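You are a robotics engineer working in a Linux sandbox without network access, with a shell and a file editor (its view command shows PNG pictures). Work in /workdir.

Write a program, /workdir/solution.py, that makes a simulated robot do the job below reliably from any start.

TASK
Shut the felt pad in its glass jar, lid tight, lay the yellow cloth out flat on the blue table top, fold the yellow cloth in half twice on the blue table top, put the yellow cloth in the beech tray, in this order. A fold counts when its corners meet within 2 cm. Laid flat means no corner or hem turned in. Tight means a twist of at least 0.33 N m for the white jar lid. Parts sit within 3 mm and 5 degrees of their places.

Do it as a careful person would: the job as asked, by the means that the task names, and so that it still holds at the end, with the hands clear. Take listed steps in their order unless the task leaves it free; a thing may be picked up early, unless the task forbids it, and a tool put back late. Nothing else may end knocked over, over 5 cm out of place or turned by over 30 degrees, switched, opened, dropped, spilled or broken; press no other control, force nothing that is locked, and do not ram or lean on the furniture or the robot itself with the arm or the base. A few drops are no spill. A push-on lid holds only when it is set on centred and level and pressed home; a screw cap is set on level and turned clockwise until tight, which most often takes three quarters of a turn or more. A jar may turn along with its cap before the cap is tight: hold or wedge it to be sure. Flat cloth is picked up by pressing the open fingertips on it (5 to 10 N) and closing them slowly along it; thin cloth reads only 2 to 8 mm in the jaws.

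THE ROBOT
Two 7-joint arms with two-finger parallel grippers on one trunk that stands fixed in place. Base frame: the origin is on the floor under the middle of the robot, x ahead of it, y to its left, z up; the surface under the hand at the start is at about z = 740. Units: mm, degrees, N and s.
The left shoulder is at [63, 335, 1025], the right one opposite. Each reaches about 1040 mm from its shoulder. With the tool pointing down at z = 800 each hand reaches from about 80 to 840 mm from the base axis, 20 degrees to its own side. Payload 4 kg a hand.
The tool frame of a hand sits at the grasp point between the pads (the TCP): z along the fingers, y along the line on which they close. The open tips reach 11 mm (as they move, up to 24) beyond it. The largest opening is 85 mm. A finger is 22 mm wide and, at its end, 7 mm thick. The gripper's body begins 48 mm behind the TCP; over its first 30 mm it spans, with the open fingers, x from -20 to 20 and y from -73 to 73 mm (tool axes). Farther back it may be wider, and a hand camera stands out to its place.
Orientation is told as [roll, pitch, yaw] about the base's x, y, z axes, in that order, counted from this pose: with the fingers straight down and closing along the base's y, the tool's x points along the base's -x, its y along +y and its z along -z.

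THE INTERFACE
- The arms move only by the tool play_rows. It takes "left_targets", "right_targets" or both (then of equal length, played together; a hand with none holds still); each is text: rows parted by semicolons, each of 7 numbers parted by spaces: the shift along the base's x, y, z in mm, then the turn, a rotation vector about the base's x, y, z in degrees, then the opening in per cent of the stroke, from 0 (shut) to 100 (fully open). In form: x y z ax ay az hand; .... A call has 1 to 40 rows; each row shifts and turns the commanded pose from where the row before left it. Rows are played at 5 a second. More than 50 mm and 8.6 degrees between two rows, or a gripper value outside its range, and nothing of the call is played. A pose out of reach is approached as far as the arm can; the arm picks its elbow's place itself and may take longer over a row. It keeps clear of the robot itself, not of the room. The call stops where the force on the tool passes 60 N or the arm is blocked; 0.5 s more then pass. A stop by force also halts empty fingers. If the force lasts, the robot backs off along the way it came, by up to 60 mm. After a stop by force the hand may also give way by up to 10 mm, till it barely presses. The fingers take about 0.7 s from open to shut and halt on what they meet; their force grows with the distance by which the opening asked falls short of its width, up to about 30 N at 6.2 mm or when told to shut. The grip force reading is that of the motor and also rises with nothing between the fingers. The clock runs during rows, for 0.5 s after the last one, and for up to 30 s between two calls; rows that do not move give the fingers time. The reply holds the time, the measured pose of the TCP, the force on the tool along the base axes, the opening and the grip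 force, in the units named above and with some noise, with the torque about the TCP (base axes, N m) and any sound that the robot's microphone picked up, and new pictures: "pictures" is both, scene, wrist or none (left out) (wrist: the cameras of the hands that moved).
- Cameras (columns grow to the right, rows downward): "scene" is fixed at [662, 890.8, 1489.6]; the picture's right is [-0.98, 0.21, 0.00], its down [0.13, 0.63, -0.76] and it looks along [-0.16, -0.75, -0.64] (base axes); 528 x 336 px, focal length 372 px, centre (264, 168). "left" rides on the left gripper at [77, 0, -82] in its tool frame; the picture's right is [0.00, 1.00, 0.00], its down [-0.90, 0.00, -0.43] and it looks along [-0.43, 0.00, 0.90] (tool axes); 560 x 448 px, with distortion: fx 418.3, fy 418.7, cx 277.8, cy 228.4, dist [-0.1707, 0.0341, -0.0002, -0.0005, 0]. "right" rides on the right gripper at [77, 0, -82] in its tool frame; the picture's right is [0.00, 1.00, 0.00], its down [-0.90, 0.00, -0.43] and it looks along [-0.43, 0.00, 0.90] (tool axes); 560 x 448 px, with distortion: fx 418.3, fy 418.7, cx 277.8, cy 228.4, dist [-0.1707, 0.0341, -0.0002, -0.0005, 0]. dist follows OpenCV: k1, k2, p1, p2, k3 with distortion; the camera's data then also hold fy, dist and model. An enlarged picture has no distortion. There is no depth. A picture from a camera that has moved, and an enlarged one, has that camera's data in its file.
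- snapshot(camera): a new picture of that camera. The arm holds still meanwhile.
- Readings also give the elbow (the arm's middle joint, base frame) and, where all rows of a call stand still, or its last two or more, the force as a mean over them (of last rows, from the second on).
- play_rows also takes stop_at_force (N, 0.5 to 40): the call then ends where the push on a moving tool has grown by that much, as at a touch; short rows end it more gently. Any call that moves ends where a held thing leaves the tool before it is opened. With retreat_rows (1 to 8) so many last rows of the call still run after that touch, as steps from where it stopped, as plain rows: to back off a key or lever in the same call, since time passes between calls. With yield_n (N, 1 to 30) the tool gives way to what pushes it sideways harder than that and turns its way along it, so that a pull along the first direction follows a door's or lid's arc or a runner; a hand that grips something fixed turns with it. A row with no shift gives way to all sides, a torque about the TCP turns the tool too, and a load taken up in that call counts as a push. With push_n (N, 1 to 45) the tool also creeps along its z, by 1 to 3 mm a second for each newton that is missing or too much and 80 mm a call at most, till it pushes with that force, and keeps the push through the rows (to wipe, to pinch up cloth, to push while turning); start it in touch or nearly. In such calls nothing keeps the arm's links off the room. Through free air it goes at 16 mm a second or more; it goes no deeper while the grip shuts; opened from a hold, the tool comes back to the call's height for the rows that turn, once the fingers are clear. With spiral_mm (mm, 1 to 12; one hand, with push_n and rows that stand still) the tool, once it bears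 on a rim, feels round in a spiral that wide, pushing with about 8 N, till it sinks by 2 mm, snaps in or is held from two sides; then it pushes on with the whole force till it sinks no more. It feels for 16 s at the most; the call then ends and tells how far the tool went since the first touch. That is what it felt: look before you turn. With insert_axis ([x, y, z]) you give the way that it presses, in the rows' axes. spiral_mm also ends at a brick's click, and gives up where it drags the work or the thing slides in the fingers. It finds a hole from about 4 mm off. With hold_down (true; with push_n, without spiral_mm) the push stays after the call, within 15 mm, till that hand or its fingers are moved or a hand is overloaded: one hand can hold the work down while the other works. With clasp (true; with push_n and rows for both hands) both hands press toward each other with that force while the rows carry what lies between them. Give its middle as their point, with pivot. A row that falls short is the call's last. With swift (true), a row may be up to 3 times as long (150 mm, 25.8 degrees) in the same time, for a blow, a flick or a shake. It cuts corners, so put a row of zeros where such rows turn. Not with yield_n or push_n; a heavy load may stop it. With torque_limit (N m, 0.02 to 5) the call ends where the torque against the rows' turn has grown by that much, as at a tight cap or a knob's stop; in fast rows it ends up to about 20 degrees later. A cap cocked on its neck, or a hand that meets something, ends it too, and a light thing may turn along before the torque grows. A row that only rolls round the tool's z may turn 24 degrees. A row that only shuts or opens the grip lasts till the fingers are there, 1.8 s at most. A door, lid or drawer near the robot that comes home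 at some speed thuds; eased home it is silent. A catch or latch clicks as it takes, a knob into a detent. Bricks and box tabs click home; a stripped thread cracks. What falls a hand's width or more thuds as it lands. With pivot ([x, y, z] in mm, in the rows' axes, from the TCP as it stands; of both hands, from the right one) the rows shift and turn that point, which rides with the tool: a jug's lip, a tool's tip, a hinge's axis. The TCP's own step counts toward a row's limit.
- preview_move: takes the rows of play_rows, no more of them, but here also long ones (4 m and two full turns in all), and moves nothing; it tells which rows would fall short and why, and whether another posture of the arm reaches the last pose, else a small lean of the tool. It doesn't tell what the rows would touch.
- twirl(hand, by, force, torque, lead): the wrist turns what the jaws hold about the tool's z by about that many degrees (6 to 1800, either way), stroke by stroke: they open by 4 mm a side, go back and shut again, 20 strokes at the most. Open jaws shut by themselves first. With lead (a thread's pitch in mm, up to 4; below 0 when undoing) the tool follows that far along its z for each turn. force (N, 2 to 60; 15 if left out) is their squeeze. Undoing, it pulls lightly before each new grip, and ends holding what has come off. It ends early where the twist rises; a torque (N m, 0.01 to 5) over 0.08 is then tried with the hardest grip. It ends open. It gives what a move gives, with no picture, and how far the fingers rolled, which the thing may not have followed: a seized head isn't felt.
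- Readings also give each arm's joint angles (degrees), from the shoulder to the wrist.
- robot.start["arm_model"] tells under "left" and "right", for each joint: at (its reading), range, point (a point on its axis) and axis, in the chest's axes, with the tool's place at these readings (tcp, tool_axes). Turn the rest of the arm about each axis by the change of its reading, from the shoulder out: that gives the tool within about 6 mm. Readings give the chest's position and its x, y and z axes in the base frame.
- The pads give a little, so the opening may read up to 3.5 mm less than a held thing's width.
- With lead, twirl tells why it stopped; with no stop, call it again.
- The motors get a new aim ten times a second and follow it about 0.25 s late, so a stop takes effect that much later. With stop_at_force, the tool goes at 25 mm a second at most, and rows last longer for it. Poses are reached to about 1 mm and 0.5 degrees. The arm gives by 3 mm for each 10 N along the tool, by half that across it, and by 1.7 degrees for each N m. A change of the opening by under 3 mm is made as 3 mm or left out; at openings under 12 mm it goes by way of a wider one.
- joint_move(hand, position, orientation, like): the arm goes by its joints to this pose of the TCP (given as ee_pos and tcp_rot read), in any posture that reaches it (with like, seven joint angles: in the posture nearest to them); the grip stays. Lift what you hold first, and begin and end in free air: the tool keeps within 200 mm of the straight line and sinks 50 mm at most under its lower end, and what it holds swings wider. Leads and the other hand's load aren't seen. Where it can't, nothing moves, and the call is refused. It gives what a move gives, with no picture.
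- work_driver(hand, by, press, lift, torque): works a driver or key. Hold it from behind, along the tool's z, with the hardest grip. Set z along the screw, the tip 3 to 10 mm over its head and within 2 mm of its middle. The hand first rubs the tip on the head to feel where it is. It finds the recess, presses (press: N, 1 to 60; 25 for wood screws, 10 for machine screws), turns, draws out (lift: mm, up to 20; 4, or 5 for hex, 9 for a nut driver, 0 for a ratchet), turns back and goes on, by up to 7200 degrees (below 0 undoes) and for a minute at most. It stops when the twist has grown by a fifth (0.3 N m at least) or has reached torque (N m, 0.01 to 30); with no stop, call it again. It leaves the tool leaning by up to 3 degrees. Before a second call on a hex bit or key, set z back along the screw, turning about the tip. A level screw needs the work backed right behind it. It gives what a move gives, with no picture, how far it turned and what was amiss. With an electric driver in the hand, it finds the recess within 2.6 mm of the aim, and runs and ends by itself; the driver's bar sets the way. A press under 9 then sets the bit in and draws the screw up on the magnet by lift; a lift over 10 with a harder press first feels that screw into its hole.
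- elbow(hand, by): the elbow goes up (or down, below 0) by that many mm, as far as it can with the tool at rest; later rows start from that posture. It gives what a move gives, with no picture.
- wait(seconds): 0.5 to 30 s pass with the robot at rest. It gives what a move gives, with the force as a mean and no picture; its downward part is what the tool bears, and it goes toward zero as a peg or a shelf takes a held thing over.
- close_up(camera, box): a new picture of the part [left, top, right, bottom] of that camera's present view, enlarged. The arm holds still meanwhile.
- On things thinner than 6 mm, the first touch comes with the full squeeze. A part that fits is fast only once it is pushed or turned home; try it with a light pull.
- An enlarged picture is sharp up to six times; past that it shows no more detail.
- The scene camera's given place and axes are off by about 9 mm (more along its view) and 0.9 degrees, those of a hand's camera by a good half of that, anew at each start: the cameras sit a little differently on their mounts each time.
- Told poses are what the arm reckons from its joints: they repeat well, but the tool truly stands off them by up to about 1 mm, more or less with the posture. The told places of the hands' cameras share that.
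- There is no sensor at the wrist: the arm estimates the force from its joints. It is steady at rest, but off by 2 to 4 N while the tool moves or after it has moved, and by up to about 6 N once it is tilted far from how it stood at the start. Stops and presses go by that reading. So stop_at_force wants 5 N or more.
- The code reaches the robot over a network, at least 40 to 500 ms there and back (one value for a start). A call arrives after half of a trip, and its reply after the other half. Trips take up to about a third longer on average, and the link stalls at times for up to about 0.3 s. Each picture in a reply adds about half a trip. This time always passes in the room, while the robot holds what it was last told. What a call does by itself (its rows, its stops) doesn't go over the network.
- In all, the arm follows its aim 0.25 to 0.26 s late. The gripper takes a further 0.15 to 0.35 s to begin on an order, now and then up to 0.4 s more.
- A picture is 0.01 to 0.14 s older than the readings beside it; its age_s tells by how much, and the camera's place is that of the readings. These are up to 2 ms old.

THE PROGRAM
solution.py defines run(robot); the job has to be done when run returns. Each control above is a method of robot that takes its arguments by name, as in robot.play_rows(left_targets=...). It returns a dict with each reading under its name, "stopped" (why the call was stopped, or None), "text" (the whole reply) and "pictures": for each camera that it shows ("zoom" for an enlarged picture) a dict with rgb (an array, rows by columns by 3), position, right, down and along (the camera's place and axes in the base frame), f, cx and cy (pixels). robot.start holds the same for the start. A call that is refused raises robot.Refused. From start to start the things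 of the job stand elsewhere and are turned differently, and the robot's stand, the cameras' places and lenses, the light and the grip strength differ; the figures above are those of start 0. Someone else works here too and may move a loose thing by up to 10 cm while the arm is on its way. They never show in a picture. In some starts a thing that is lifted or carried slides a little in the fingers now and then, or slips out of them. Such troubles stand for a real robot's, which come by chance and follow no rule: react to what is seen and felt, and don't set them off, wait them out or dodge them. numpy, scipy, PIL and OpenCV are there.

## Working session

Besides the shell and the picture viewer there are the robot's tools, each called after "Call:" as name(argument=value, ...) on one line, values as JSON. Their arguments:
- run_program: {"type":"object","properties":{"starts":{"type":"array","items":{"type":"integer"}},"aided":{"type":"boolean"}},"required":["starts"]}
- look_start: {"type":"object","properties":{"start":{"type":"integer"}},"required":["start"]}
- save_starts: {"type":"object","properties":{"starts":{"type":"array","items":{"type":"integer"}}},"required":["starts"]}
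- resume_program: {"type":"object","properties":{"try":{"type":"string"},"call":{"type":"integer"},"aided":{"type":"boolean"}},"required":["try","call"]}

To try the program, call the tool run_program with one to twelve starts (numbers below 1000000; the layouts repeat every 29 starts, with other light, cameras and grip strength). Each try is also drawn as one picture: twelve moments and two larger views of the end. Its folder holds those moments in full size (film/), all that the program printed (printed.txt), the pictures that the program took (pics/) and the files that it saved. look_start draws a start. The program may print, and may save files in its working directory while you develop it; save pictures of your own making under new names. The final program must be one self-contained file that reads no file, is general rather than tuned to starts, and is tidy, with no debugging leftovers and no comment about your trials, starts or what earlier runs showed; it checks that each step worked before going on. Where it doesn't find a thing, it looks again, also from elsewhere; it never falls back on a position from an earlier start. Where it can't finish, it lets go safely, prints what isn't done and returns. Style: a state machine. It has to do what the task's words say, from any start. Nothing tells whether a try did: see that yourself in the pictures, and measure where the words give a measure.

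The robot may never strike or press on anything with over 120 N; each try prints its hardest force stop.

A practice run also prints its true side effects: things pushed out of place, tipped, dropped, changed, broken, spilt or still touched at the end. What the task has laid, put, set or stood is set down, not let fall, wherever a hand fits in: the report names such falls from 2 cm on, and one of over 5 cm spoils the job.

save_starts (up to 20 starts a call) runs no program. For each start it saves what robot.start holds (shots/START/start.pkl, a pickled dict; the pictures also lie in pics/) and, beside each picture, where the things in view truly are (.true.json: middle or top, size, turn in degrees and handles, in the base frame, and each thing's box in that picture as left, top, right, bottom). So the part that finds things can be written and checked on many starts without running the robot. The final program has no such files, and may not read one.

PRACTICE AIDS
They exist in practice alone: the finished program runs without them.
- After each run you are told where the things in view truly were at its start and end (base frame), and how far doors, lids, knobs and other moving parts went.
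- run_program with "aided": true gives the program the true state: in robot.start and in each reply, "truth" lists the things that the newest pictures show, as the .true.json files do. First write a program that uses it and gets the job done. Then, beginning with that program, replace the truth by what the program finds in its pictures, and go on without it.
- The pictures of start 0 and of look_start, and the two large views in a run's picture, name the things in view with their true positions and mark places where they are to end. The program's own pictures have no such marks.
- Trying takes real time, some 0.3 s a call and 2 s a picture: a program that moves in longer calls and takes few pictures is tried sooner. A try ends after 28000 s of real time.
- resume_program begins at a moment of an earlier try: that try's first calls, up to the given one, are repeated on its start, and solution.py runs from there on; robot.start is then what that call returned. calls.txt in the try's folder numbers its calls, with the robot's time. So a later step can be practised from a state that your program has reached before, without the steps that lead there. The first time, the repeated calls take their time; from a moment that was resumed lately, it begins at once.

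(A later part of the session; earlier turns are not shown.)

```bash
cd /workdir; cat src/a_base.py src/e_cell.py
```

```text
"""Shut the pad in its jar, lay the cloth flat, fold it twice and put it in the tray."""
import contextlib
import heapq
import itertools
from dataclasses import dataclass, field, replace
from functools import cached_property, lru_cache, partial

import cv2
import numpy as np
from scipy import ndimage
from scipy.optimize import least_squares
from scipy.spatial.distance import cdist
from scipy.spatial.transform import Rotation

SIDES = ("left", "right")
OTHER = {"left": "right", "right": "left"}
SHOULDER = {"left": np.array([63.0, 335.0, 1025.0]), "right": np.array([63.0, -335.0, 1025.0])}
UPPER_ARM, FOREARM, WRIST = 420.8, 314.3, 309.5
STROKE = 85.0
TOP = 740.0
TRAVEL = TOP + 150.0
CAMERA = np.array([77.0, 0.0, -82.0])
UP = np.array([0.0, 0.0, 1.0])
DOWN = [0.0, 0.0, -1.0]
BLUE_TINTS = np.array([-0.28, -0.38])
TRAY_RIM, TRAY_FLOOR, TRAY_HALF = TOP + 35.0, TOP + 6.0, np.array([130.0, 125.0])
TOP_HALF = np.array([500.0, 232.0])
CLOTH = np.array([376.0, 347.0])  # its sides as it mostly lies
FLAT = np.array([375.0, 354.0])  # and without any ripple
PINCH = 50.0  # the opening with which the fingers are set on a single layer of it

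# Balls (x, y, z, radius) in the tool frame that enclose a hand and its camera.
HAND = np.array([[0, 0, 8, 16], [0, 45, -55, 28], [0, -45, -55, 28], [0, 0, -125, 42], [-38, 0, -105, 24],
                 [80, 0, -100, 24], [55, 22, -155, 30], [55, -22, -155, 30], [0, 0, -220, 46],
                 [0, 0, -WRIST, 52]], float)
RADII = np.concatenate([HAND[:, 3], [76.0], np.full(9, 60.0)])  # with those round the shoulder and the links
STAND = np.array([165.0, 470.0, 890.0])  # the front, the ends and the top of the plate that the arms stand on
POST = 45.0  # the room to be left round the robot's middle


class Trouble(Exception):
    """A step did not work; the state machine decides how to go on."""


# ---------------------------------------------------------------- geometry

def norm(v):
    return float(np.linalg.norm(v))


def unit(v):
    return np.asarray(v, float) / max(norm(v), 1e-9)


def wrap(angle):
    return (angle + 180.0) % 360.0 - 180.0


def bearing(v):
    return float(np.degrees(np.arctan2(v[1], v[0])))


def ray(angle):
    return np.array([np.cos(np.radians(angle)), np.sin(np.radians(angle))])


def left_of(v):
    return np.array([-v[1], v[0]])


def turned(v, angle):
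    c, s = ray(angle)
    return c * np.asarray(v) + s * left_of(v)


def at(xy, z):
    return np.array([xy[0], xy[1], z], float)


def tip_length(gap):
    """How far the fingertips stand beyond the TCP at this opening."""
    return float(np.interp(gap, [0, 25, 40, 58, 72, 85], [24, 23.4, 22, 19, 15.5, 11]))


def leaning(lean):
    return cv2.Rodrigues(np.radians([lean[1], -lean[0], 0.0]))[0]


@lru_cache(maxsize=50000)
def tool_axes(heading, *lean):
    c, s = ray(heading)
    return leaning(lean) @ np.array([[c, s, 0.0], [s, -c, 0.0], [0.0, 0.0, -1.0]])


@dataclass
class Pose:
    """TCP place, bearing of the camera side, the way (degrees) that the fingers lean from straight down,
    and how much the pose is disliked where there is a choice."""
    p: np.ndarray
    heading: float
    lean: np.ndarray = (0.0, 0.0)
    cost: float = 0.0

    def __post_init__(self):
        self.p, self.lean = np.array(self.p, float), np.array(self.lean, float)

    @property
    def axes(self):
        return tool_axes(float(self.heading), *self.lean.tolist())

    @staticmethod
    def of(p, axes):
        z = axes[:, 2]
        lean = np.degrees(np.arctan2(norm(z[:2]), -z[2])) * unit(z[:2])
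        return Pose(p, bearing((leaning(lean).T @ axes)[:, 0]), lean)

    def shifted(self, d):
        return replace(self, p=self.p + d)

    def raised(self, dz):
        return self.shifted(UP * dz)

    def carrying(self, local):
        """The pose that puts this point of the tool, and not the TCP, at the place."""
        return self.shifted(-self.axes @ local)


def read_pose(reply, side):
    turn = Rotation.from_euler("xyz", reply[side + "_tcp_rot"], degrees=True).as_matrix()
    return Pose.of(reply[side + "_ee_pos"], turn @ np.diag([-1.0, 1.0, -1.0]))


def azimuth(side, p):
    return bearing(np.asarray(p)[:2] - SHOULDER[side][:2])


def spin(side, pose):
    return wrap(pose.heading - azimuth(side, pose.p))


def turn_about(a, b, axis):
    return np.degrees(np.arctan2((np.cross(a, b) * axis).sum(-1), (a * b).sum(-1)))


def units(vectors):
    return vectors / np.maximum(np.linalg.norm(vectors, axis=-1, keepdims=True), 1e-9)


def postures(side, poses):
    """For each pose, with the elbow up: whether the arm reaches it, its joint angles, and balls that enclose it."""
    p, axes = np.array([pose.p for pose in poses]), np.array([pose.axes for pose in poses])
    span = p - WRIST * axes[:, :, 2] - SHOULDER[side]
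    d = np.linalg.norm(span, axis=1, keepdims=True)
    along = np.clip((UPPER_ARM ** 2 - FOREARM ** 2 + d * d) / (2 * d), 0.0, UPPER_ARM)
    upper = span / d * along + units(UP - span * span[:, 2:] / d ** 2) * np.sqrt(UPPER_ARM ** 2 - along ** 2)
    fore = units(span - upper)
    hinge = units(np.cross(UP, span))
    bend = units(np.cross(fore, axes[:, :, 2]))
    bend[(bend * hinge).sum(1) < -0.3] *= -1.0
    mirror = 1.0 if side == "left" else -1.0
    joints = np.column_stack([
        -mirror * np.degrees(np.arctan2(span[:, 1], span[:, 0])), turn_about(UP, upper, hinge), np.zeros(len(p)),
        turn_about(upper, fore, hinge), mirror * turn_about(hinge, bend, fore), turn_about(fore, axes[:, :, 2], bend),
        mirror * turn_about(-bend, axes[:, :, 1], axes[:, :, 2])])
    reached = (d[:, 0] > 255.0) & (d[:, 0] < 722.0) & (np.abs(joints[:, [0, 5, 6]]) < [125.0, 110.0, 160.0]).all(1)
    links = [SHOULDER[side] + upper * part for part in (0.0, 0.2, 0.4, 0.6, 0.8, 1.0)]
    links += [SHOULDER[side] + upper + (span - upper) * part for part in (0.2, 0.4, 0.6, 0.8)]
    centres = np.concatenate([p[:, None] + np.einsum("nij,kj->nki", axes, HAND[:, :3]), np.stack(links, 1)], 1)
    return reached, joints, centres


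def arm_gaps(left, right, tips=True):
    """The gap between the two arms, for each pairing of their sets of balls; with or without the fingertips."""
    apart = cdist(left.reshape(-1, 3), right.reshape(-1, 3)).reshape(len(left), len(RADII), len(right), len(RADII))
    skip = 0 if tips else 1
    return (apart - RADII[:, None, None] - RADII)[:, skip:, :, skip:].min(axis=(1, 3))


@dataclass
class Patch:
    """A level rectangle with the axes u and v."""
    centre: np.ndarray
    u: np.ndarray
    half: np.ndarray

    @property
    def v(self):
        return left_of(self.u)

    def point(self, u, v):
        return self.centre + u * self.u + v * self.v

    @property
    def corners(self):
        return np.array([self.point(*self.half * signs) for signs in ((-1, -1), (1, -1), (1, 1), (-1, 1))])

    def local(self, xy):
        return (np.asarray(xy, float)[..., :2] - self.centre) @ np.array([self.u, self.v]).T

    def margin(self, xy):
        """How far inside of the edges the outermost of these points lies."""
        return float((self.half - np.abs(self.local(xy))).min())

    def grid(self, step, border=0.0):
        """Places all over it, in columns along u and rows along v."""
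        u, v = np.meshgrid(*(np.arange(-size, size + 1e-6, step) for size in self.half + border))
        return self.centre + u[..., None] * self.u + v[..., None] * self.v

    @staticmethod
    def around(points):
        """The smallest one round the points, with u along its longer side."""
        centre, size, angle = cv2.minAreaRect(np.asarray(points, np.float32))
        return Patch(np.array(centre), ray(angle + 90.0 * (size[0] < size[1])), np.array([max(size), min(size)]) / 2)


@dataclass
class Table(Patch):
    """The blue top: u runs along it to the right, v away from the robot, where a wall stands behind it.
    What the hands have to keep off is given as upright cylinders: x, y, top, radius."""
    things: np.ndarray = field(default_factory=lambda: np.zeros((0, 4)))

    @staticmethod
    def around(points):
        top = Patch.around(points)
        return Table(top.centre, top.u if top.v @ top.centre > 0 else -top.u, top.half)

    def room(self, centres, radii):
        """For each set of balls, its distance from the nearest of the things."""
        if not len(self.things):
            return np.full(len(centres), np.inf)
        beside = cdist(centres.reshape(-1, 3)[:, :2], self.things[:, :2]).reshape(*centres.shape[:2], -1) - self.things[:, 3]
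        above = centres[:, :, 2:] - self.things[:, 2]
        return (np.hypot(np.maximum(beside, 0.0), np.maximum(above, 0.0)) - radii[:, None]).min(axis=(1, 2))

    def possible(self, side, poses, gap=0.0):
        """Those of the poses that the arm reaches without touching anything, the cheapest first, and the balls for each."""
        if not poses:
            return [], []
        reached, joints, balls = postures(side, poses)
        off_wall = (self.local(balls)[:, :, 1] + RADII).max(1) < self.half[1] + 6.0
        off_top = (balls[:, 1:, 2] - RADII[1:]).min(1) > TOP + 2.0
        off_stand = ((np.dstack([balls[:, :, 0], np.abs(balls[:, :, 1]), balls[:, :, 2]]) - STAND).max(2) > RADII).all(1)
        off_post = (np.linalg.norm(balls[:, :, :2], axis=2) > RADII + POST).all(1)
        kept = np.flatnonzero(reached & off_wall & off_top & off_stand & off_post)
        if not len(kept):
            return [], []
        fingers = np.array([[0.0, k * (gap / 2 + out), tip_length(gap) - back] for k in (-1, 1) for out, back in ((2, 9), (10, 36))])
        centres = np.array([poses[i].p + fingers @ poses[i].axes.T for i in kept])
        room = self.room(np.concatenate([centres, balls[kept, 1:len(HAND)]], 1),
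                         np.concatenate([[10.0, 15.0, 10.0, 15.0], HAND[1:, 3]]))
        costs = np.maximum(0.0, [20.0 - room, 38.0 - joints[kept, 3], 0.8 * (joints[kept, 0] - 65.0)]).sum(0)
        found = [(replace(poses[i], cost=poses[i].cost + cost), i) for i, cost, free in zip(kept, costs, room) if free > 1.0]
        found.sort(key=lambda item: item[0].cost)
        return [pose for pose, _ in found], balls[[i for _, i in found]]

    def rest(self, side):
        """Where an arm waits, out to its own side."""
        out = 1.0 if side == "left" else -1.0
        way = out * (25.0 + 1.3 * max(0.0, out * bearing(self.v)))
        return Pose(at(SHOULDER[side][:2] + 390.0 * ray(way), 1060.0), way)

    def first(self, side, poses, gap=0.0):
        """The cheapest possible one of the poses, with the other arm at rest; or None."""
        poses, balls = self.possible(side, list(poses), gap)
        resting = postures(OTHER[side], [self.rest(OTHER[side])])[2]
        return next((pose for pose, arm in zip(poses, balls) if arm_gaps(arm[None], resting)[0, 0] > 20.0), None)

    def clear(self, side, pose):
        """The pose taken up and back to where the hand can travel and turn."""
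        back = max(0.0, self.local(pose.p)[1] - self.half[1] + 150.0)
        pose = pose.shifted(at(-back * self.v, max(0.0, TRAVEL - pose.p[2])))
        span = pose.p - WRIST * pose.axes[:, 2] - SHOULDER[side]
        return pose.shifted(at(-unit(span[:2]) * 1.2 * max(0.0, norm(span) - 712.0), 0.0))

    def way(self, side, start, goal, gap=STROKE):
        """The steps from one pose to another by way of free air."""
        return [Step(self.clear(side, start)), Step(self.clear(side, goal), gap, unwind=True), Step(goal)]

    def choose(self, offers, gap=0.0, apart=12.0):
        """Of the poses on offer for one or both hands, the cheapest possible that keep the arms apart; or None."""
        if len(offers) == 1:
            found = {side: self.first(side, poses, gap) for side, poses in offers.items()}
            return found if all(found.values()) else None
        found = {side: self.possible(side, poses, gap) for side, poses in offers.items()}
        if not all(poses for poses, _ in found.values()):
            return None
        (left, left_balls), (right, right_balls) = ((found[side][0][:28], found[side][1][:28]) for side in SIDES)
        gaps = arm_gaps(left_balls, right_balls)
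        cost = np.add.outer([pose.cost for pose in left], [pose.cost for pose in right])
        cost = cost + 0.6 * np.clip(apart + 30.0 - gaps, 0.0, None) + 1e6 * (gaps < apart)
        i, j = np.unravel_index(cost.argmin(), cost.shape)
        return None if cost[i, j] >= 1e6 else {"left": left[i], "right": right[j]}


# ---------------------------------------------------------------- motion

@dataclass
class Step:
    """A straight stretch of a hand's way. No pose: stand still. No gap: keep the grip.
    The hand turns the short way round, unless it may `unwind` its wrist."""
    pose: Pose = None
    gap: float = None
    speed: float = 230.0
    rows: int = 1
    ramp: bool = False
    unwind: bool = False


def rows_between(start, goal, swing, first_gap, last_gap, count):
    """Rows of shift, turn and opening (mm) from one pose to another, the heading changing by `swing`."""
    rows, axes = [], start.axes
    for part in np.arange(1, count + 1) / count:
        tool = Pose(goal.p, start.heading + swing * part, start.lean + (goal.lean - start.lean) * part).axes
        rows.append([*(goal.p - start.p) / count, *Rotation.from_matrix(tool @ axes.T).as_rotvec(degrees=True),
                     first_gap + (last_gap - first_gap) * part])
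        axes = tool
    return rows


def targets(rows, part):
    """A part of each hand's rows as the robot takes them."""
    def text(row):
        return " ".join(f"{x:.3f}" for x in (*row[:6], np.clip(100.0 * row[6] / STROKE, 0.0, 100.0)))

    return {side + "_targets": "; ".join(map(text, rows[side][part])) for side in rows}


class Arms:
    """Plays ways of one or both hands as rows, and keeps the newest readings."""

    def __init__(self, robot):
        self.robot = robot
        self.reply = robot.start
        self.asked = {side: STROKE for side in SIDES}

    def pose(self, side):
        return read_pose(self.reply, side)

    def gap(self, side):
        return self.reply[side + "_finger_gap"]

    def grip(self, side):
        return self.reply[side + "_grasp_force"]

    def force(self, side):
        return np.array(self.reply[side + "_contact_force"], float)

    def call(self, control, **arguments):
        try:
            reply = getattr(self.robot, control)(**arguments)
        except self.robot.Refused as refusal:
            raise Trouble(f"{control} was refused: {refusal}")
        if "left_ee_pos" in reply:
            self.reply = reply
        return reply

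    def play(self, ways, pictures="none", **options):
        """Plays lists of steps, side by side; returns why the robot stopped early, or None."""
        rows = self._rows(ways)
        self.asked.update({side: rows[side][-1][-1] for side in ways})
        total = len(next(iter(rows.values())))
        for first in range(0, total, 40):
            reply = self.call("play_rows", pictures=pictures if first + 40 >= total else "none",
< truncated lines 364-372 >
...argets(self._rows(ways, coarse=True), slice(40)))["text"]
        except Trouble:
            return False

    def _rows(self, ways, coarse=False):
        now = {side: (self.pose(side), self._spin(side), self.asked[side]) for side in ways}
        rows = {side: [] for side in ways}
        for steps in itertools.zip_longest(*ways.values(), fillvalue=Step()):
            stretches, count = {}, 1
            for side, step in zip(ways, steps):
                start, start_spin, gap = now[side]
                goal = step.pose or start
                bend = wrap(azimuth(side, goal.p) - azimuth(side, start.p))
                swing = bend + spin(side, goal) - start_spin
                swing = swing if step.unwind else wrap(swing)
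                now[side] = (goal, start_spin + swing - bend, gap if step.gap is None else step.gap)
                turn = 6.0 * max(norm(row[3:6]) for row in rows_between(start, goal, swing, gap, gap, 6))
                wanted = turn / 45.0 if coarse else max(step.rows, norm(goal.p - start.p) / (step.speed / 5), turn / 7.6)
                count = max(count, int(np.ceil(wanted - 1e-6)))
                stretches[side] = (start, goal, swing, gap if step.ramp else now[side][2], now[side][2])
            for side in ways:
                rows[side] += rows_between(*stretches[side], count)
        return rows

    def _spin(self, side):
        """The hand's heading from its arm's azimuth, counted on the side that the last joint stands on."""
        pose = self.pose(side)
        joint = self.reply[side + "_joint angles"][6] * (-1.0 if side == "left" else 1.0)
        return joint + wrap(spin(side, pose) - joint)

    def go(self, ways, tolerance=6.0, **options):
        """Plays the ways through free air and makes sure that the hands got to their ends."""
        stopped = self.play(ways, **options)
        goals = {side: [step for step in way if step.pose][-1:] for side, way in ways.items()}
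        goals = {side: way for side, way in goals.items() if way}
        if not stopped and self._miss(goals) > tolerance:
            stopped = self.play(goals, **options)
        if stopped or self._miss(goals) > tolerance:
            raise Trouble(stopped or "a hand fell short of its aim")

    def _miss(self, goals):
        misses = [max(norm(way[0].pose.p - self.pose(side).p),
                      np.degrees(Rotation.from_matrix(way[0].pose.axes @ self.pose(side).axes.T).magnitude()))
                  for side, way in goals.items()]
        return max(misses, default=0.0)

    def twisted(self, side):
        """Whether the arm's joints have drifted far from those of its plain posture."""
        plain = postures(side, [self.pose(side)])[1][0]
        return np.abs(wrap(self.reply[side + "_joint angles"] - plain)).max() > 40.0

    def swing(self, side, pose):
        """Goes to a pose in free air by the joints, ending with the elbow up."""
        angles = Rotation.from_matrix(pose.axes @ np.diag([-1.0, 1.0, -1.0])).as_euler("xyz", degrees=True)
        self.call("joint_move", hand=side, position=pose.p.round(1).tolist(), orientation=angles.round(2).tolist(),
                  like=postures(side, [pose])[1][0].round(1).tolist())


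# ---------------------------------------------------------------- looking about

def view_offers(side, target, distance, spin_by=0.0, aim=(17.0, 0.0), slant=0.0):
    """Poses from which the hand's camera sees the target, as nearly `slant` from straight above as may be."""
    way = azimuth(side, target)
    for angle in np.arange(-16.0, 57.0, 8.0):
        down, out = ray(angle)
        lean = ray(way) * angle + turned(np.array(aim), way + spin_by)
        if norm(lean) < 66.0:
            yield Pose(target - distance * at(ray(way) * out, -down), way + spin_by, lean, abs(angle - slant)).carrying(CAMERA)


class Cell:
    """The arms and cameras, and what is known of the top and the things on it."""

    def __init__(self, robot):
        self.arms = Arms(robot)
        self.mounts = {camera: np.zeros(6) for camera in SIDES + ("scene",)}
        self.casts = {camera: np.zeros(2) for camera in self.mounts}
        self.top = self.tray = self.outline = None
        self.blue, self.places = [], {}

    def table(self, without=(), cloth=False):
        """The top with the things that the hands have to keep off."""
        things = [[*xy, TOP + disc.height, disc.radius] for disc, xy in self.places.items() if disc not in without]
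        if self.tray:
            rim = Outline.through(replace(self.tray, half=self.tray.half - 4.0).corners).points[::8]
            things += [[*xy, TRAY_RIM, 7.0] for xy in rim]
        if cloth and self.outline:
            spots = np.vstack([self.outline.points[::7], Patch.around(self.outline.points).grid(25.0).reshape(-1, 2)])
            depths = [self.outline.depth(xy) for xy in spots]
            things += [[*xy, TOP + min(25.0 + 1.2 * depth, 85.0), min(depth, 17.0) + 1.0]
                       for xy, depth in zip(spots, depths) if depth > -1.0]
        return replace(self.top, things=np.reshape(things, (-1, 4)))

    def nearer(self, xy):
        return min(SIDES, key=lambda side: norm(xy - SHOULDER[side][:2]))

    def view(self, camera):
        """The camera's picture from the newest reply, or else a new one."""
        picture = (self.arms.reply.get("pictures") or {}).get(camera)
        if picture is None:
            picture = self.arms.call("snapshot", camera=camera)["pictures"][camera]
        cast = View(picture, cast=self.casts[camera]).colour_cast()
        if cast is not None:
            self.casts[camera] = cast
        return View(picture, self.mounts[camera], self.casts[camera])

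    def enlarged(self, camera, view, outline):
        """The part of the camera's view that holds this outline."""
        pixels = view.pixels([at(xy, TOP) for xy in outline.points[::4]])
        box = np.clip([*pixels.min(0) - 25.0, *pixels.max(0) + 25.0], 0.0, np.tile(view.light.shape[::-1], 2))
        picture = self.arms.call("close_up", camera=camera, box=box.astype(int).tolist())["pictures"]["zoom"]
        return View(picture, self.mounts[camera], self.casts[camera])

    def away(self, side):
        return norm(self.arms.pose(side).p - self.top.rest(side).p) > 20.0

    def retire(self, sides=SIDES):
        """Takes these hands to rest: together, or else one by one, if need be by the joints, which also untwists an arm."""
        arms = self.arms
        ways = {side: self.top.way(side, arms.pose(side), self.top.rest(side)) for side in sides if self.away(side)}
        if ways and arms.can_play(ways):
            arms.go(ways, tolerance=15.0)
        else:
            for side in sorted(ways, key=lambda side: not arms.can_play({side: ways[side]})):
                if arms.can_play({side: ways[side]}):
                    arms.go({side: ways[side]}, tolerance=15.0)
                else:
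                    arms.swing(side, self.top.rest(side))
        for side in filter(arms.twisted, ways):
            with contextlib.suppress(Trouble):
                arms.swing(side, self.top.rest(side))

    def travel(self, goals, gap=STROKE, pictures="none"):
        """Takes empty hands to their goals, and any other to rest. Tells whether there was a way."""
        for _ in range(2):
            ways = {side: self.top.way(side, self.arms.pose(side), goals.get(side) or self.top.rest(side), gap) + [Step(rows=2)]
                    for side in SIDES if side in goals or self.away(side)}
            if self.arms.can_play(ways):
                self.arms.go(ways, pictures=pictures)
                return True
            self.retire()
        return False

    def look(self, side, target, distance, **how):
        """The view of a hand's camera on the target from this far or a little more; None if the hand can't get there."""
        for further in (0.0, 70.0, 140.0, 210.0):
            pose = self.table().first(side, view_offers(side, target, distance + further, **how))
            if pose and pose.p[2] > TOP + 120.0 and self.travel({side: pose}, pictures="wrist"):
                return self.view(side)
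        return None

    def find_top(self):
        """A first idea of the blue top, from the fixed camera; the arms may hide parts of it, each time others."""
        view = self.view("scene")
        self.blue += [view.ground(blob, TOP) for blob in blobs(ndimage.binary_opening(view.blue), least=600)[:2]]
        if not self.blue:
            raise Trouble("the blue top does not show")
        fits = (Table.around(np.vstack(parts)) for count in (1, 2, 3) for parts in itertools.combinations(self.blue, count))
        self.top = min(fits, key=lambda top: norm(top.half - TOP_HALF))

    def survey(self, shift=0.0):
        """Looks over the whole top, and measures it and the tray. Returns the views."""
        views = []
        for part in (0.5, 0.0, -0.55):
            xy = self.top.point(part * self.top.half[0] + shift, 0.0)
            views.append(self.look(self.nearer(xy), at(xy, TOP), 620.0, slant=8.0 + abs(shift) / 8.0))
        views = list(filter(None, views))
        if len(views) < 2:
            raise Trouble("the top can't be looked over")
        edges = [view.ground(blob, TOP) for view in views for blob in blobs(ndimage.binary_opening(view.blue, iterations=2), 1500)]
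        self.top = Table.around(np.vstack([edge for edge in edges if self.top.margin(edge.mean(0)) > 0.0]))
        self.tray = next(filter(None, (find_tray(view, self.top) for view in views)), self.tray)
        outlines = list(filter(None, (Outline.find(view, self.top) for view in views)))
        self.outline = max(outlines, key=lambda outline: (outline.whole, outline.share), default=None)
        return views

    def search(self, discs):
        """Looks for these things all over the top, from other places each time, till all have shown."""
        for shift in (0.0, -110.0, 110.0):
            views = self.survey(shift)
            found = {disc: max((find_disc(view, disc, self.top, tray=self.tray) for view in views), key=lambda hit: hit[1])
                     for disc in discs}
            self.places = {disc: xy for disc, (xy, score) in found.items() if score > SHOWN[disc]}
            if len(self.places) == len(discs) and self.tray:
                return True
        return False

    def spot(self, disc, view):
        """Looks for the thing near its last place; notes and returns how far it has gone, or raises Trouble."""
        xy, score = find_disc(view, disc, self.top, self.places[disc]) if view else (None, 0.0)
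        if score < SHOWN[disc]:
            raise Trouble(f"the {disc.name} does not show where it was")
        gone, self.places[disc] = norm(xy - self.places[disc]), xy
        return gone

    def calibrate(self, side, known):
        """Finds how the hand's camera truly sits, from views of the jar's rim; `known`: the jar's place is known well."""
        sights = []
        for distance, spin_by, aim in ((520.0, 0.0, (12.0, 20.0)), (520.0, 0.0, (12.0, -20.0)), (230.0, -60.0, (8.0, -12.0)),
                                       (230.0, 0.0, (34.0, 0.0)), (230.0, 60.0, (8.0, 12.0))):
            view = self.look(side, at(self.places[JAR], JAR.level), distance, spin_by=spin_by, aim=aim)
            if view is None:
                continue
            guesses = [View(view.picture, np.array([0.0, 0.0, forward, 0.0, 0.0, 0.0]), view.cast) for forward in range(-24, 25, 8)]
            (xy, score), view = max(((find_disc(guess, JAR, self.top, self.places[JAR], 40.0), guess) for guess in guesses),
                                    key=lambda hit: hit[0][1])
            if score > SHOWN[JAR]:
                rim = at(xy, JAR.level)
                sights.append((view.picture, view.pixels(rim), 0.5 + norm(rim - view.position) / 700.0))

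        def misfit(x):
            misses = [(View(picture, x[:6]).ground(pixel, JAR.level)[0] - self.places[JAR] - x[6:]) / spread
                      for picture, pixel, spread in sights]
            return np.concatenate(misses + [x[:3] / [3.5, 3.5, 7.0], x[3:6] / 0.4, x[6:] / (1.0 if known else 30.0)])

        fit = least_squares(misfit, np.zeros(8))
        if len(sights) >= (2 if known else 3) and np.abs(fit.fun[:-8]).max() < 3.5:
            self.mounts[side], self.places[JAR] = fit.x[:6], self.places[JAR] + fit.x[6:]
        elif not known:
            raise Trouble(f"the views of the jar from the {side} hand do not agree")

    def look_at_cloth(self, near, level, closely):
        """The cloth's whole outline, seen from above, and if wished enlarged; it is looked for round `near` first."""
        side, best = self.nearer(near), None
        for hand, distance, spin_by in ((side, 620.0, 0.0), (side, 680.0, 0.0), (side, 680.0, 40.0), (OTHER[side], 680.0, 0.0)):
            view = self.look(hand, at(near, TOP), distance, spin_by=spin_by, aim=(20.0, 0.0), slant=8.0)
            outline = view and Outline.find(view, self.top, level)
            if outline:
                best, near = outline, Patch.around(outline.points).centre
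                if outline.whole:
                    best = closely and Outline.find(self.enlarged(hand, view, outline), self.top, level) or outline
                    break
        if best is None:
            self.survey()
            best = self.outline
        if best is None:
            raise Trouble("the cloth does not show")
        self.outline = best
        return best

    def look_at_tray(self):
        view = self.look(self.nearer(self.tray.centre), at(self.tray.centre, TOP), 560.0, slant=8.0)
        tray = view and find_tray(view, self.top)
        if tray:
            self.tray = tray
        else:
            self.survey()

    def let_go(self):
        """Sets down whatever the hands may hold, opens them and takes them up."""
        arms = self.arms
        shut = [side for side in SIDES if arms.asked[side] < arms.gap(side) - 1.0]
        if shut and self.top:
            inward = max(60.0 - self.top.half[1] - self.top.local(arms.pose(side).p)[1] for side in shut)
            if inward > 45.0:
                arms.play({side: [Step(arms.pose(side).shifted(at(self.top.v * (inward + 60.0), 0.0)), speed=100.0)] for side in shut})
            for side in shut:
                pose = arms.pose(side)
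                arms.play({side: [Step(pose.raised(min(0.0, TOP + 27.0 - pose.p[2])), speed=100.0)]}, stop_at_force=7.0)
        arms.play({side: [Step(gap=min(STROKE, max(arms.gap(side) + 22.0, PINCH)), rows=5, ramp=True)] for side in SIDES})
        low = [side for side in SIDES if arms.pose(side).p[2] < TRAVEL]
        if low:
            arms.play({side: [Step(arms.pose(side).shifted(-45.0 * arms.pose(side).axes[:, 2] + 10.0 * UP), speed=100.0),
                              Step(arms.pose(side).shifted(-45.0 * arms.pose(side).axes[:, 2] + 110.0 * UP))] for side in low})
```

```bash
cd /workdir; cat src/dev.py; cat tools/fake.py; cat src/c_shape.py
```

```text
# ================================================================ dev only
import os, time, json, pickle, sys, traceback
LOG = open('log.txt', 'w')
START = int(os.path.basename(os.getcwd()).split('start')[-1]) if 'start' in os.path.basename(os.getcwd()) else -1
np.set_printoptions(precision=1, suppress=True, linewidth=200)
def log(*a): print(*a, file=LOG, flush=True)
class Enough(BaseException): pass
class Spy:
    def __init__(s, robot):
        s._r = robot; s.start = robot.start; s.Refused = robot.Refused; s.n = 0; s.truth = {}; s.t0 = time.time(); s.clock = 0
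        s._see(robot.start)
    def _see(s, r):
        for x in r.get('truth') or []: s.truth[x['name']] = x
    def __getattr__(s, name):
        def f(**k):
            s.n += 1
            who = '<'.join([fr.name for fr in traceback.extract_stack()[::-1] if fr.name not in ('f', 'w', 'call', 'play', 'go', 'can_play', '<genexpr>', '<listcomp>', '<dictcomp>')][:2])
            opt = {a: b for a, b in k.items() if not a.endswith('_targets') and (a, b) != ('pictures', 'none') and a != 'insert_axis'}
            try: r = getattr(s._r, name)(**k)
            except s.Refused as e:
                log(f'[{s.n}] {name} {who} {opt} REFUSED {e}'); s.n -= 1; raise
            if name == 'preview_move':
                if 'fall short' in r['text']: log(f'[{s.n}] PREVIEW {who}', r['text'].replace('\n', ' | ').replace('hand would fall short', '').replace('; another posture of the arm reaches the last pose', '')[:230])
                return r
            s._see(r); s.clock = r.get('clock') or s.clock
            hands = [h for h in SIDES if h + '_targets' in k or k.get('hand') == h]
            n = max([k[h + '_targets'].count(';') + 1 for h in SIDES if h + '_targets' in k], default=0)
            o = f"[{s.n}] {r.get('clock')}s {name if name != 'play_rows' else str(n) + 'r'} {who} {opt if opt and name != 'joint_move' else ''}"
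            if 'left_ee_pos' in r:
                for h in hands:
                    P = read_pose(r, h)
                    o += f" |{h[0]} {P.p} h{P.heading:.0f} l{P.lean.round().astype(int)} F{np.array(r[h+'_contact_force'])} Mz{r[h+'_moment'][2]} gap {r[h+'_finger_gap']}/{r[h+'_grasp_force']:.0f}"
            extra = [l for l in r['text'].split('\n') if l.strip() and not l.startswith(('left_', 'right_', 'clock', 'chest', 'taken')) and 'joints allow' not in l]
            if extra and name not in ('snapshot', 'close_up'): o += '\n      ! ' + ' | '.join(extra)[:260]
            log(o)
            return r
        return f
SPY = None; REC = []; JOB = None
LIMIT = float(os.environ.get('LIMIT', 0)) or None
def tcloth():
    c = SPY.truth.get('yellow cloth')
    if not c: return None
    q = np.array(c['own_corners']); d = cdist(q, q)
    return f"open {c['lies_open']} top {c['top_z']} q {q.astype(int).tolist()} sides {[int(d[i, (i + 1) % 4]) for i in range(4)]} diag {int(d[0, 2])},{int(d[1, 3])}"
def tthing(n):
    t = SPY.truth.get(n)
    return t and f"{n[-3:]} {t['centre']} yaw {t['yaw']} tilt {t['tilt']}"
NAMES = {'jar': 'glass jar', 'pad': 'felt pad', 'lid': 'white jar lid', 'shut jar': 'white jar lid'}
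def hook(owner, name, after=None, before=None):
    f = owner[name] if isinstance(owner, dict) else getattr(owner, name)
    def w(*a, **k):
        if before: before(*a, **k)
        r = f(*a, **k)
        if after: after(r, *a, **k)
        return r
    if isinstance(owner, dict): owner[name] = w
    else: setattr(owner, name, w)
def rec(kind, **k):
    REC.append(dict(kind=kind, n=SPY.n, clock=SPY.clock, truth=dict(SPY.truth), **k)); pickle.dump(REC, open('rec.pkl', 'wb'))
def err(disc, xy):
    t = SPY.truth.get(NAMES[disc.name]); return t and (xy - np.array(t['centre'][:2]))
LAST = {}
def _view(r, cell, cam): LAST['view'] = dict(picture=r.picture, mount=cell.mounts[cam].copy(), cast=np.array(cell.casts[cam]), cam=cam)
def _look(o, cloth, *a):
    c = o.corners(); T = cloth.cell.top
    log(f'  LOOK share {o.share:.3f} whole {o.whole} flat {is_flat(o)} sides {sides_of(c).round()} miss {cloth.folded and round(min(999, cloth.folded.miss(o)))} TRUE', tcloth())
    px = View(LAST['view']['picture'], LAST['view']['mount']).pixels(np.column_stack([o.points, np.full(len(o.points), TOP)]))
    box = np.clip([*px.min(0) - 25, *px.max(0) + 25], 0, [560, 448, 560, 448]).astype(int).tolist()
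    zoom = SPY.close_up(camera=LAST['view']['cam'], box=box)['pictures']['zoom']
    rec('look', zoom=zoom, points=o.points, view=LAST['view'], top=(T.centre, T.u, T.half), trail=cloth.trail, size=cloth.folded and ((360, 180) if len(cloth.folded.sides) == 2 else (187, 177)), crease=cloth.folded and cloth.folded.crease, sides=cloth.folded and cloth.folded.sides, tray=(cloth.cell.tray.centre, cloth.cell.tray.u))
def _pinch(cloth, p):
    T = cloth.cell.top; fold = not next(iter(p.carry.holds.values())).gather
    log('  PLAN', f"fold {fold} span {p.carry.span:.0f}->{p.lay.span} cost {p.cost:.0f} turn {p.carry.turn:.0f}{' flip' * (p.flipped and not fold)}{' whole' * p.lay.whole} way {wrap(bearing(p.lane.way)-bearing(T.u)):.0f} edge {T.local(p.lane.edge).astype(int)}",
        ' '.join(f"{s[0]}{T.local(h.point).astype(int)} cl{wrap(bearing(h.closing)-bearing(T.u)):.0f} tilt{norm(h.lean):.0f}" for s, h in p.carry.holds.items()))
    rec('plan', holds={s: (h.point, h.closing) for s, h in p.carry.holds.items()}, edge=p.lane.edge, way=p.lane.way, fold=fold, span=p.lay.span, cost=p.cost, turn=p.carry.turn)
BASE = 0
def plain(x):
    import dataclasses
    if isinstance(x, Disc): return ('Disc', x.name)
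    if dataclasses.is_dataclass(x): return ('DC', type(x).__name__, {f.name: plain(getattr(x, f.name)) for f in dataclasses.fields(x)})
    if isinstance(x, dict): return {plain(k): plain(v) for k, v in x.items()}
    return x
def fancy(x):
    if isinstance(x, tuple) and len(x) and isinstance(x[0], str) and x[0] == 'Disc': return {d.name: d for d in SHOWN}[x[1]]
    if isinstance(x, tuple) and len(x) and isinstance(x[0], str) and x[0] == 'DC': return globals()[x[1]](**fancy(x[2]))
    if isinstance(x, dict): return {fancy(k): fancy(v) for k, v in x.items()}
    return x
STATES = {}
def save_state(job, name):
    import copy
    own = lambda o, skip: {k: v for k, v in vars(o).items() if k not in skip}
    STATES[SPY.n + BASE] = copy.deepcopy(plain(dict(state=name, cell=own(job.cell, ('arms',)), asked=job.cell.arms.asked, hand=job.jar and job.jar.hand,
                         cloth=own(job.cloth, ('cell', 'arms')), job=own(job, ('cell', 'cloth', 'jar')))))
    pickle.dump(STATES, open('states.pkl', 'wb'))
def load_state(robot, run, n):
    global BASE
    BASE = n; S = fancy(pickle.load(open(f'/workdir/runs/{run}/states.pkl', 'rb'))[n]); job = Job(robot)
    vars(job.cell).update(S['cell']); vars(job.cloth).update(S['cloth']); vars(job).update(S['job']); job.cell.arms.asked = S['asked']
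    job.tries = dict.fromkeys(Job.TRIES, 0)
    if S['hand']: job.jar = JarWork(job.cell); job.jar.hand = S['hand']
    return job, S['state']
def _state(name):
    def before(job):
        log(f'STATE {name} n={SPY.n + BASE} t={SPY.clock} real={time.time() - SPY.t0:.0f}')
        save_state(job, name)
        if STOP(name, SPY.clock): raise Enough()
    return before
STOP = lambda name, clock: clock > 660
for _n in Job.TRIES:
    if hasattr(Job, _n): hook(Job, _n, before=_state(_n))
hook(Cell, 'view', _view)
hook(globals(), 'edge_costs', lambda r, T, z: log('  EDGES', dict(zip(wrap(r[0] - bearing(T.u)).round().tolist(), r[1].round().tolist()))))
hook(Cell, 'search', lambda r, c, discs: log('  SEARCH', r, 'top', c.top.centre, f'{bearing(c.top.u):.1f}', c.top.half, 'tray', c.tray and (c.tray.centre, round(bearing(c.tray.u))), (SPY.truth.get('beech tray') or {}).get('centre'), (SPY.truth.get('beech tray') or {}).get('yaw'), {d.name: err(d, xy) for d, xy in c.places.items()}))
hook(globals(), 'find_disc', lambda r, v, d, t, near=None, within=130., least=1., tray=None: within < 30 and log(f'  DISC {d.name} within {within} score {r[1]:.2f} err', err(d, r[0])))
hook(Cell, 'spot', lambda r, c, d, *a: log(f'  SPOT {d.name} gone {r:.1f} err', err(d, c.places[d]), *[tthing(n) for n in ('glass jar', 'white jar lid') if d is SHUT_JAR]))
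hook(Cell, 'calibrate', lambda r, c, side, known: log('  CAL', side, c.mounts[side][:3], np.array2string(c.mounts[side][3:], precision=2), 'err', err(JAR, c.places[JAR])))
hook(ClothWork, 'look', _look)
hook(ClothWork, 'lay_down', before=_pinch)
hook(globals(), 'routes_to_tow', lambda r, T, o, cr, f: log('  STOW', len(r), r and (list(r[0][0]), len(r[0][1]), 'turn', round(wrap(bearing(r[0][2]) - bearing(cr))))))
hook(ClothWork, 'sweep', before=lambda c, cs, o: (log('  SWEEP', len(cs), [round(o.depth(x.point)) for x in cs]), rec('sweep', at=[x.point for x in cs])))
hook(ClothWork, 'pull', lambda r, c, o: (log('  PULL', r), r and rec('sweep', at=[])))
hook(Arms, 'twisted', lambda r, a, s: log('  JOINTS', s, r, a.reply[s + '_joint angles']))
hook(ClothWork, 'slide', lambda r, c, o: log('  SLIDE', r))
hook(ClothWork, 'stretch', lambda r, c, p: log(f'  STRETCH {p.carry.span:.0f} -> {p.carry.span * p.carry.spread:.0f}'))
_print = print
def print(*a, **k):
    _print(*a, **k)
    if 'file' not in k: _print('PRINT', *a, file=LOG, flush=True)
_run = run
def main(robot): _run(robot)
def run(robot):
    global SPY
    SPY = Spy(robot)
    try: main(SPY)
    except Enough: log('ENOUGH')
    except Exception: log(traceback.format_exc()); print('EXC')
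    log('END', SPY.clock, f'real {time.time() - SPY.t0:.0f}')
# a purely kinematic stand-in for the robot, for smoke tests of the planner on recorded outlines
import os,sys,pickle,time,glob,re
os.chdir('/tmp'); src=open('/workdir/solution.py').read(); exec(src.split('# ================================================================ dev only')[0])
MODE=dict(pics=())
exec(src[src.index('def plain(x)'):src.index('STATES = {}')])
np.set_printoptions(precision=1,suppress=True,linewidth=200)
class Fake:
    Refused=KeyError
    def __init__(s): s.P={}; s.g={h:85. for h in SIDES}; s.n=0; s.pv=0; s.start={}
    def reply(s):
        r=dict(stopped=None,text='',pictures={})
        for h in SIDES:
            p,A=s.P[h]; r[h+'_ee_pos']=p; r[h+'_tcp_rot']=Rotation.from_matrix(A@np.diag([-1.,1,-1])).as_euler('xyz',degrees=True)
            r[h+'_finger_gap']=max(s.g[h],2.5); r[h+'_grasp_force']=30.; r[h+'_contact_force']=[0,0,8.]; r[h+'_joint angles']=postures(h,[Pose.of(p,A)])[1][0]
        return r
    def play_rows(s,**k):
        s.n+=1
        for h in SIDES:
            for row in k.get(h+'_targets','').split(';'):
                if row.strip():
                    x=np.array(row.split(),float); assert norm(x[:3])<50.01 and norm(x[3:6])<8.6,x
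                    s.P[h]=(s.P[h][0]+x[:3],Rotation.from_rotvec(x[3:6],degrees=True).as_matrix()@s.P[h][1]); s.g[h]=x[6]*.85
        return s.reply()
    def preview_move(s,**k):
        s.pv+=1
        for t in k.values():
            x=np.array([r.split() for r in t.split(';')],float); s.most=np.maximum(getattr(s,'most',0),[len(x),np.linalg.norm(x[:,:3],axis=1).sum(),np.linalg.norm(x[:,3:6],axis=1).sum()])
        return dict(text='every row is in reach',stopped=None)
    def wait(s,**k): return s.reply()
def cases(runs):
    for d in sorted(sum([glob.glob(f'/workdir/runs/{a}*' if 'start' not in a else f'/workdir/runs/{a}') for a in runs],[])):
        if not os.path.exists(d+'/rec.pkl'): continue
        S=pickle.load(open(d+'/states.pkl','rb'))
        for r in pickle.load(open(d+'/rec.pkl','rb')):
            if r['kind']!='look': continue
            st=fancy(S[max(n for n in S if n<=r['n'])]); R=Fake(); job=Job(R)
            vars(job.cell).update(st['cell']); vars(job.cloth).update(st['cloth']); vars(job).update(st['job'])
            R.P={h:(job.cell.top.rest(h).p,job.cell.top.rest(h).axes) for h in SIDES}; job.cell.arms.reply=R.reply()
            O=Outline(r['points']); job.cell.outline=O
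            yield d.split('/')[-1],r,st['state'],job,O,R
if __name__=='__main__':
    for name,r,state,job,O,R in cases(sys.argv[1:]):
        t=time.time(); P=[]; f=job.cloth.lay_down; job.cloth.lay_down=lambda p:(P.append(p),f(p)); job.cloth.look=lambda *a:O; job.cell.look_at_tray=lambda:0
        try: nxt=getattr(job,state)()
        except Trouble as e: nxt='TROUBLE '+str(e)
        print(name,r['n'],state,f'{O.share:.2f}','->',nxt,[f'{p.carry.span:.0f}/{p.lay.span:.0f} {[(h[0],*job.cell.top.local(x.point).astype(int).tolist()) for h,x in p.carry.holds.items()]} c{p.cost:.0f} t{p.carry.turn:.0f}{"f"*p.flipped} w{wrap(bearing(p.lane.way)-bearing(job.cell.top.u)):.0f}' for p in P],f'{time.time()-t:.1f}s')


def find_tray(view, table):
    """The tray by its rim, or None if it does not show whole."""
    xy = table.grid(2.0, 30.0)
    wood = ndimage.binary_fill_holes(view.sample(view.wooden, xy, TRAY_RIM) > 0.5)
    found = blobs(cv2.morphologyEx(wood.astype(np.uint8), cv2.MORPH_OPEN,
                                   cv2.getStructuringElement(cv2.MORPH_ELLIPSE, (31, 31))))
    tray = Patch.around(xy[found[0][:, 1], found[0][:, 0]]) if found else None
    return replace(tray, half=TRAY_HALF) if tray and np.abs(tray.half - TRAY_HALF).max() < 15.0 else None


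@dataclass
class Corner:
    """A place on the cloth's outline to take it by: the way along the line to be held, the way into the cloth,
    and the best angle between the latter and the line on which the fingers close. The fingers stand `inset` along
    that line, the outer one `outer` into the cloth. An `exact` pinch can't be turned or shifted to fit.
    Folded cloth is `layered` there, and `loose` where no crease joins the layers. The hand may `roll` as it closes."""
    point: np.ndarray
    along: np.ndarray
    inward: np.ndarray
    angle: float = 0.0
    inset: float = 9.0
    outer: float = 7.0
    exact: bool = False
    opening: float = PINCH
    layered: bool = False
    loose: bool = False
    roll: float = 0.0


@dataclass
class Outline:
    """The cloth's outline, anticlockwise at steps of 2 mm, and whether all of it showed."""
    points: np.ndarray
    whole: bool = True

    @staticmethod
    def through(points, whole=True):
        points = np.vstack([points, points[:1]])
        lengths = np.concatenate([[0.0], np.cumsum(np.linalg.norm(np.diff(points, axis=0), axis=1))])
        marks = np.arange(0.0, lengths[-1], 2.0)
        return Outline(np.column_stack([np.interp(marks, lengths, points[:, k]) for k in (0, 1)]), whole)

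    @staticmethod
    def find(view, table, level=TOP + 2.0):
        xy = table.grid(1.0, 60.0)
        yellow = ndimage.binary_closing(view.yellow, iterations=2)
        yellow &= ndimage.binary_dilation(ndimage.binary_erosion(yellow, iterations=2), iterations=5)
        found = blobs(view.sample(yellow, xy, level) > 0.5, least=2500)
        if not found:
            return None
        rows, columns = found[0][::-1, 1], found[0][::-1, 0]
        hidden = view.sample(ndimage.binary_dilation(view.hidden, iterations=3), xy[rows, columns][None], level)[0] > 0
        on_top = (np.abs(table.local(xy[rows, columns])) < table.half - 8.0).all(1)
        points = ndimage.gaussian_filter1d(xy[rows, columns], 1.2, axis=0, mode="wrap")
        return Outline.through(points, not (hidden & on_top).any())

    @property
    def share(self):
        """The part of the cloth's full area that the outline encloses."""
        return cv2.contourArea(self.points.astype(np.float32)) / CLOTH.prod()

    @property
    def middle(self):
        moments = cv2.moments(self.points.astype(np.float32))
        return np.array([moments["m10"], moments["m01"]]) / moments["m00"]

    def depth(self, xy):
        """How far inside of the outline a place lies."""
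        return cv2.pointPolygonTest(self.points.astype(np.float32), (float(xy[0]), float(xy[1])), True)

    def stretch(self, index, sense, start, end):
        """The points from start to end mm on from the index, forward (sense 1) or back (sense -1)."""
        return self.points[(index + sense * np.arange(int(start / 2), int(end / 2) + 1)) % len(self.points)]

    def way(self, index, sense, start=6.0, end=36.0):
        """The way that the outline takes from the index."""
        run = self.stretch(index, sense, start, end)
        return unit(run[len(run) // 2:].mean(0) - run[:len(run) // 2].mean(0))

    def angle(self, index):
        """The inner angle of the outline at the index."""
        return (bearing(self.way(index, -1)) - bearing(self.way(index, 1))) % 360.0

    def tips(self, reach=7, apart=17):
        """The indices of the outline's outer corners, judged over `reach` steps to each side and so many steps apart."""
        before, after = self.points - np.roll(self.points, reach, 0), np.roll(self.points, -reach, 0) - self.points
        turns = wrap(np.degrees(np.arctan2(after[:, 1], after[:, 0]) - np.arctan2(before[:, 1], before[:, 0])))
        return np.flatnonzero((turns > 25.0) & (turns == ndimage.maximum_filter1d(turns, apart, mode="wrap")))

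    def stagger(self, corner):
        """How far apart the tips of the layers show round this corner of a folded cloth."""
        tips = self.points[self.tips(3, 7)]
        tips = tips[np.linalg.norm(tips - corner, axis=1) < 70.0]
        return cdist(tips, tips).max() if len(tips) else np.inf

    def straight(self, index, sense):
        """For how many mm the outline runs on from the index without a bend."""
        run = self.stretch(index, sense, 0.0, 410.0) - self.points[index]
        bows = np.abs(run @ left_of(units(run).T)) * (np.arange(len(run))[:, None] <= np.arange(len(run)))
        bent = bows.max(0) > 4.0 + 0.035 * np.linalg.norm(run, axis=1)
        return 2.0 * (np.argmax(bent) - 1 if bent.any() else len(run) - 1)

    def corner(self, first, second):
        """The corner that points out between two ways at right angles, by the stretches of outline next to it."""
        index = int((self.points @ (first + second)).argmax())
        near = self.stretch(index, 1, -40.0, 40.0)
        return first * np.percentile(near @ first, 88) + second * np.percentile(near @ second, 88)

    def corners(self):
        """The four corners of a roughly square-cornered outline, anticlockwise, starting with a long side."""
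        box = Patch.around(self.points)
        return np.array([self.corner(box.u * i, box.v * j) for i, j in ((-1, -1), (1, -1), (1, 1), (-1, 1))])


def sides_of(corners):
    return np.linalg.norm(np.roll(corners, -1, 0) - corners, axis=1)


def side_corners(corners, k):
    """The two corners of the side from the k-th corner of a rectangle to the next."""
    along = unit(corners[(k + 1) % 4] - corners[k])
    return [Corner(corners[k], along, left_of(along)), Corner(corners[(k + 1) % 4], -along, left_of(along))]
```

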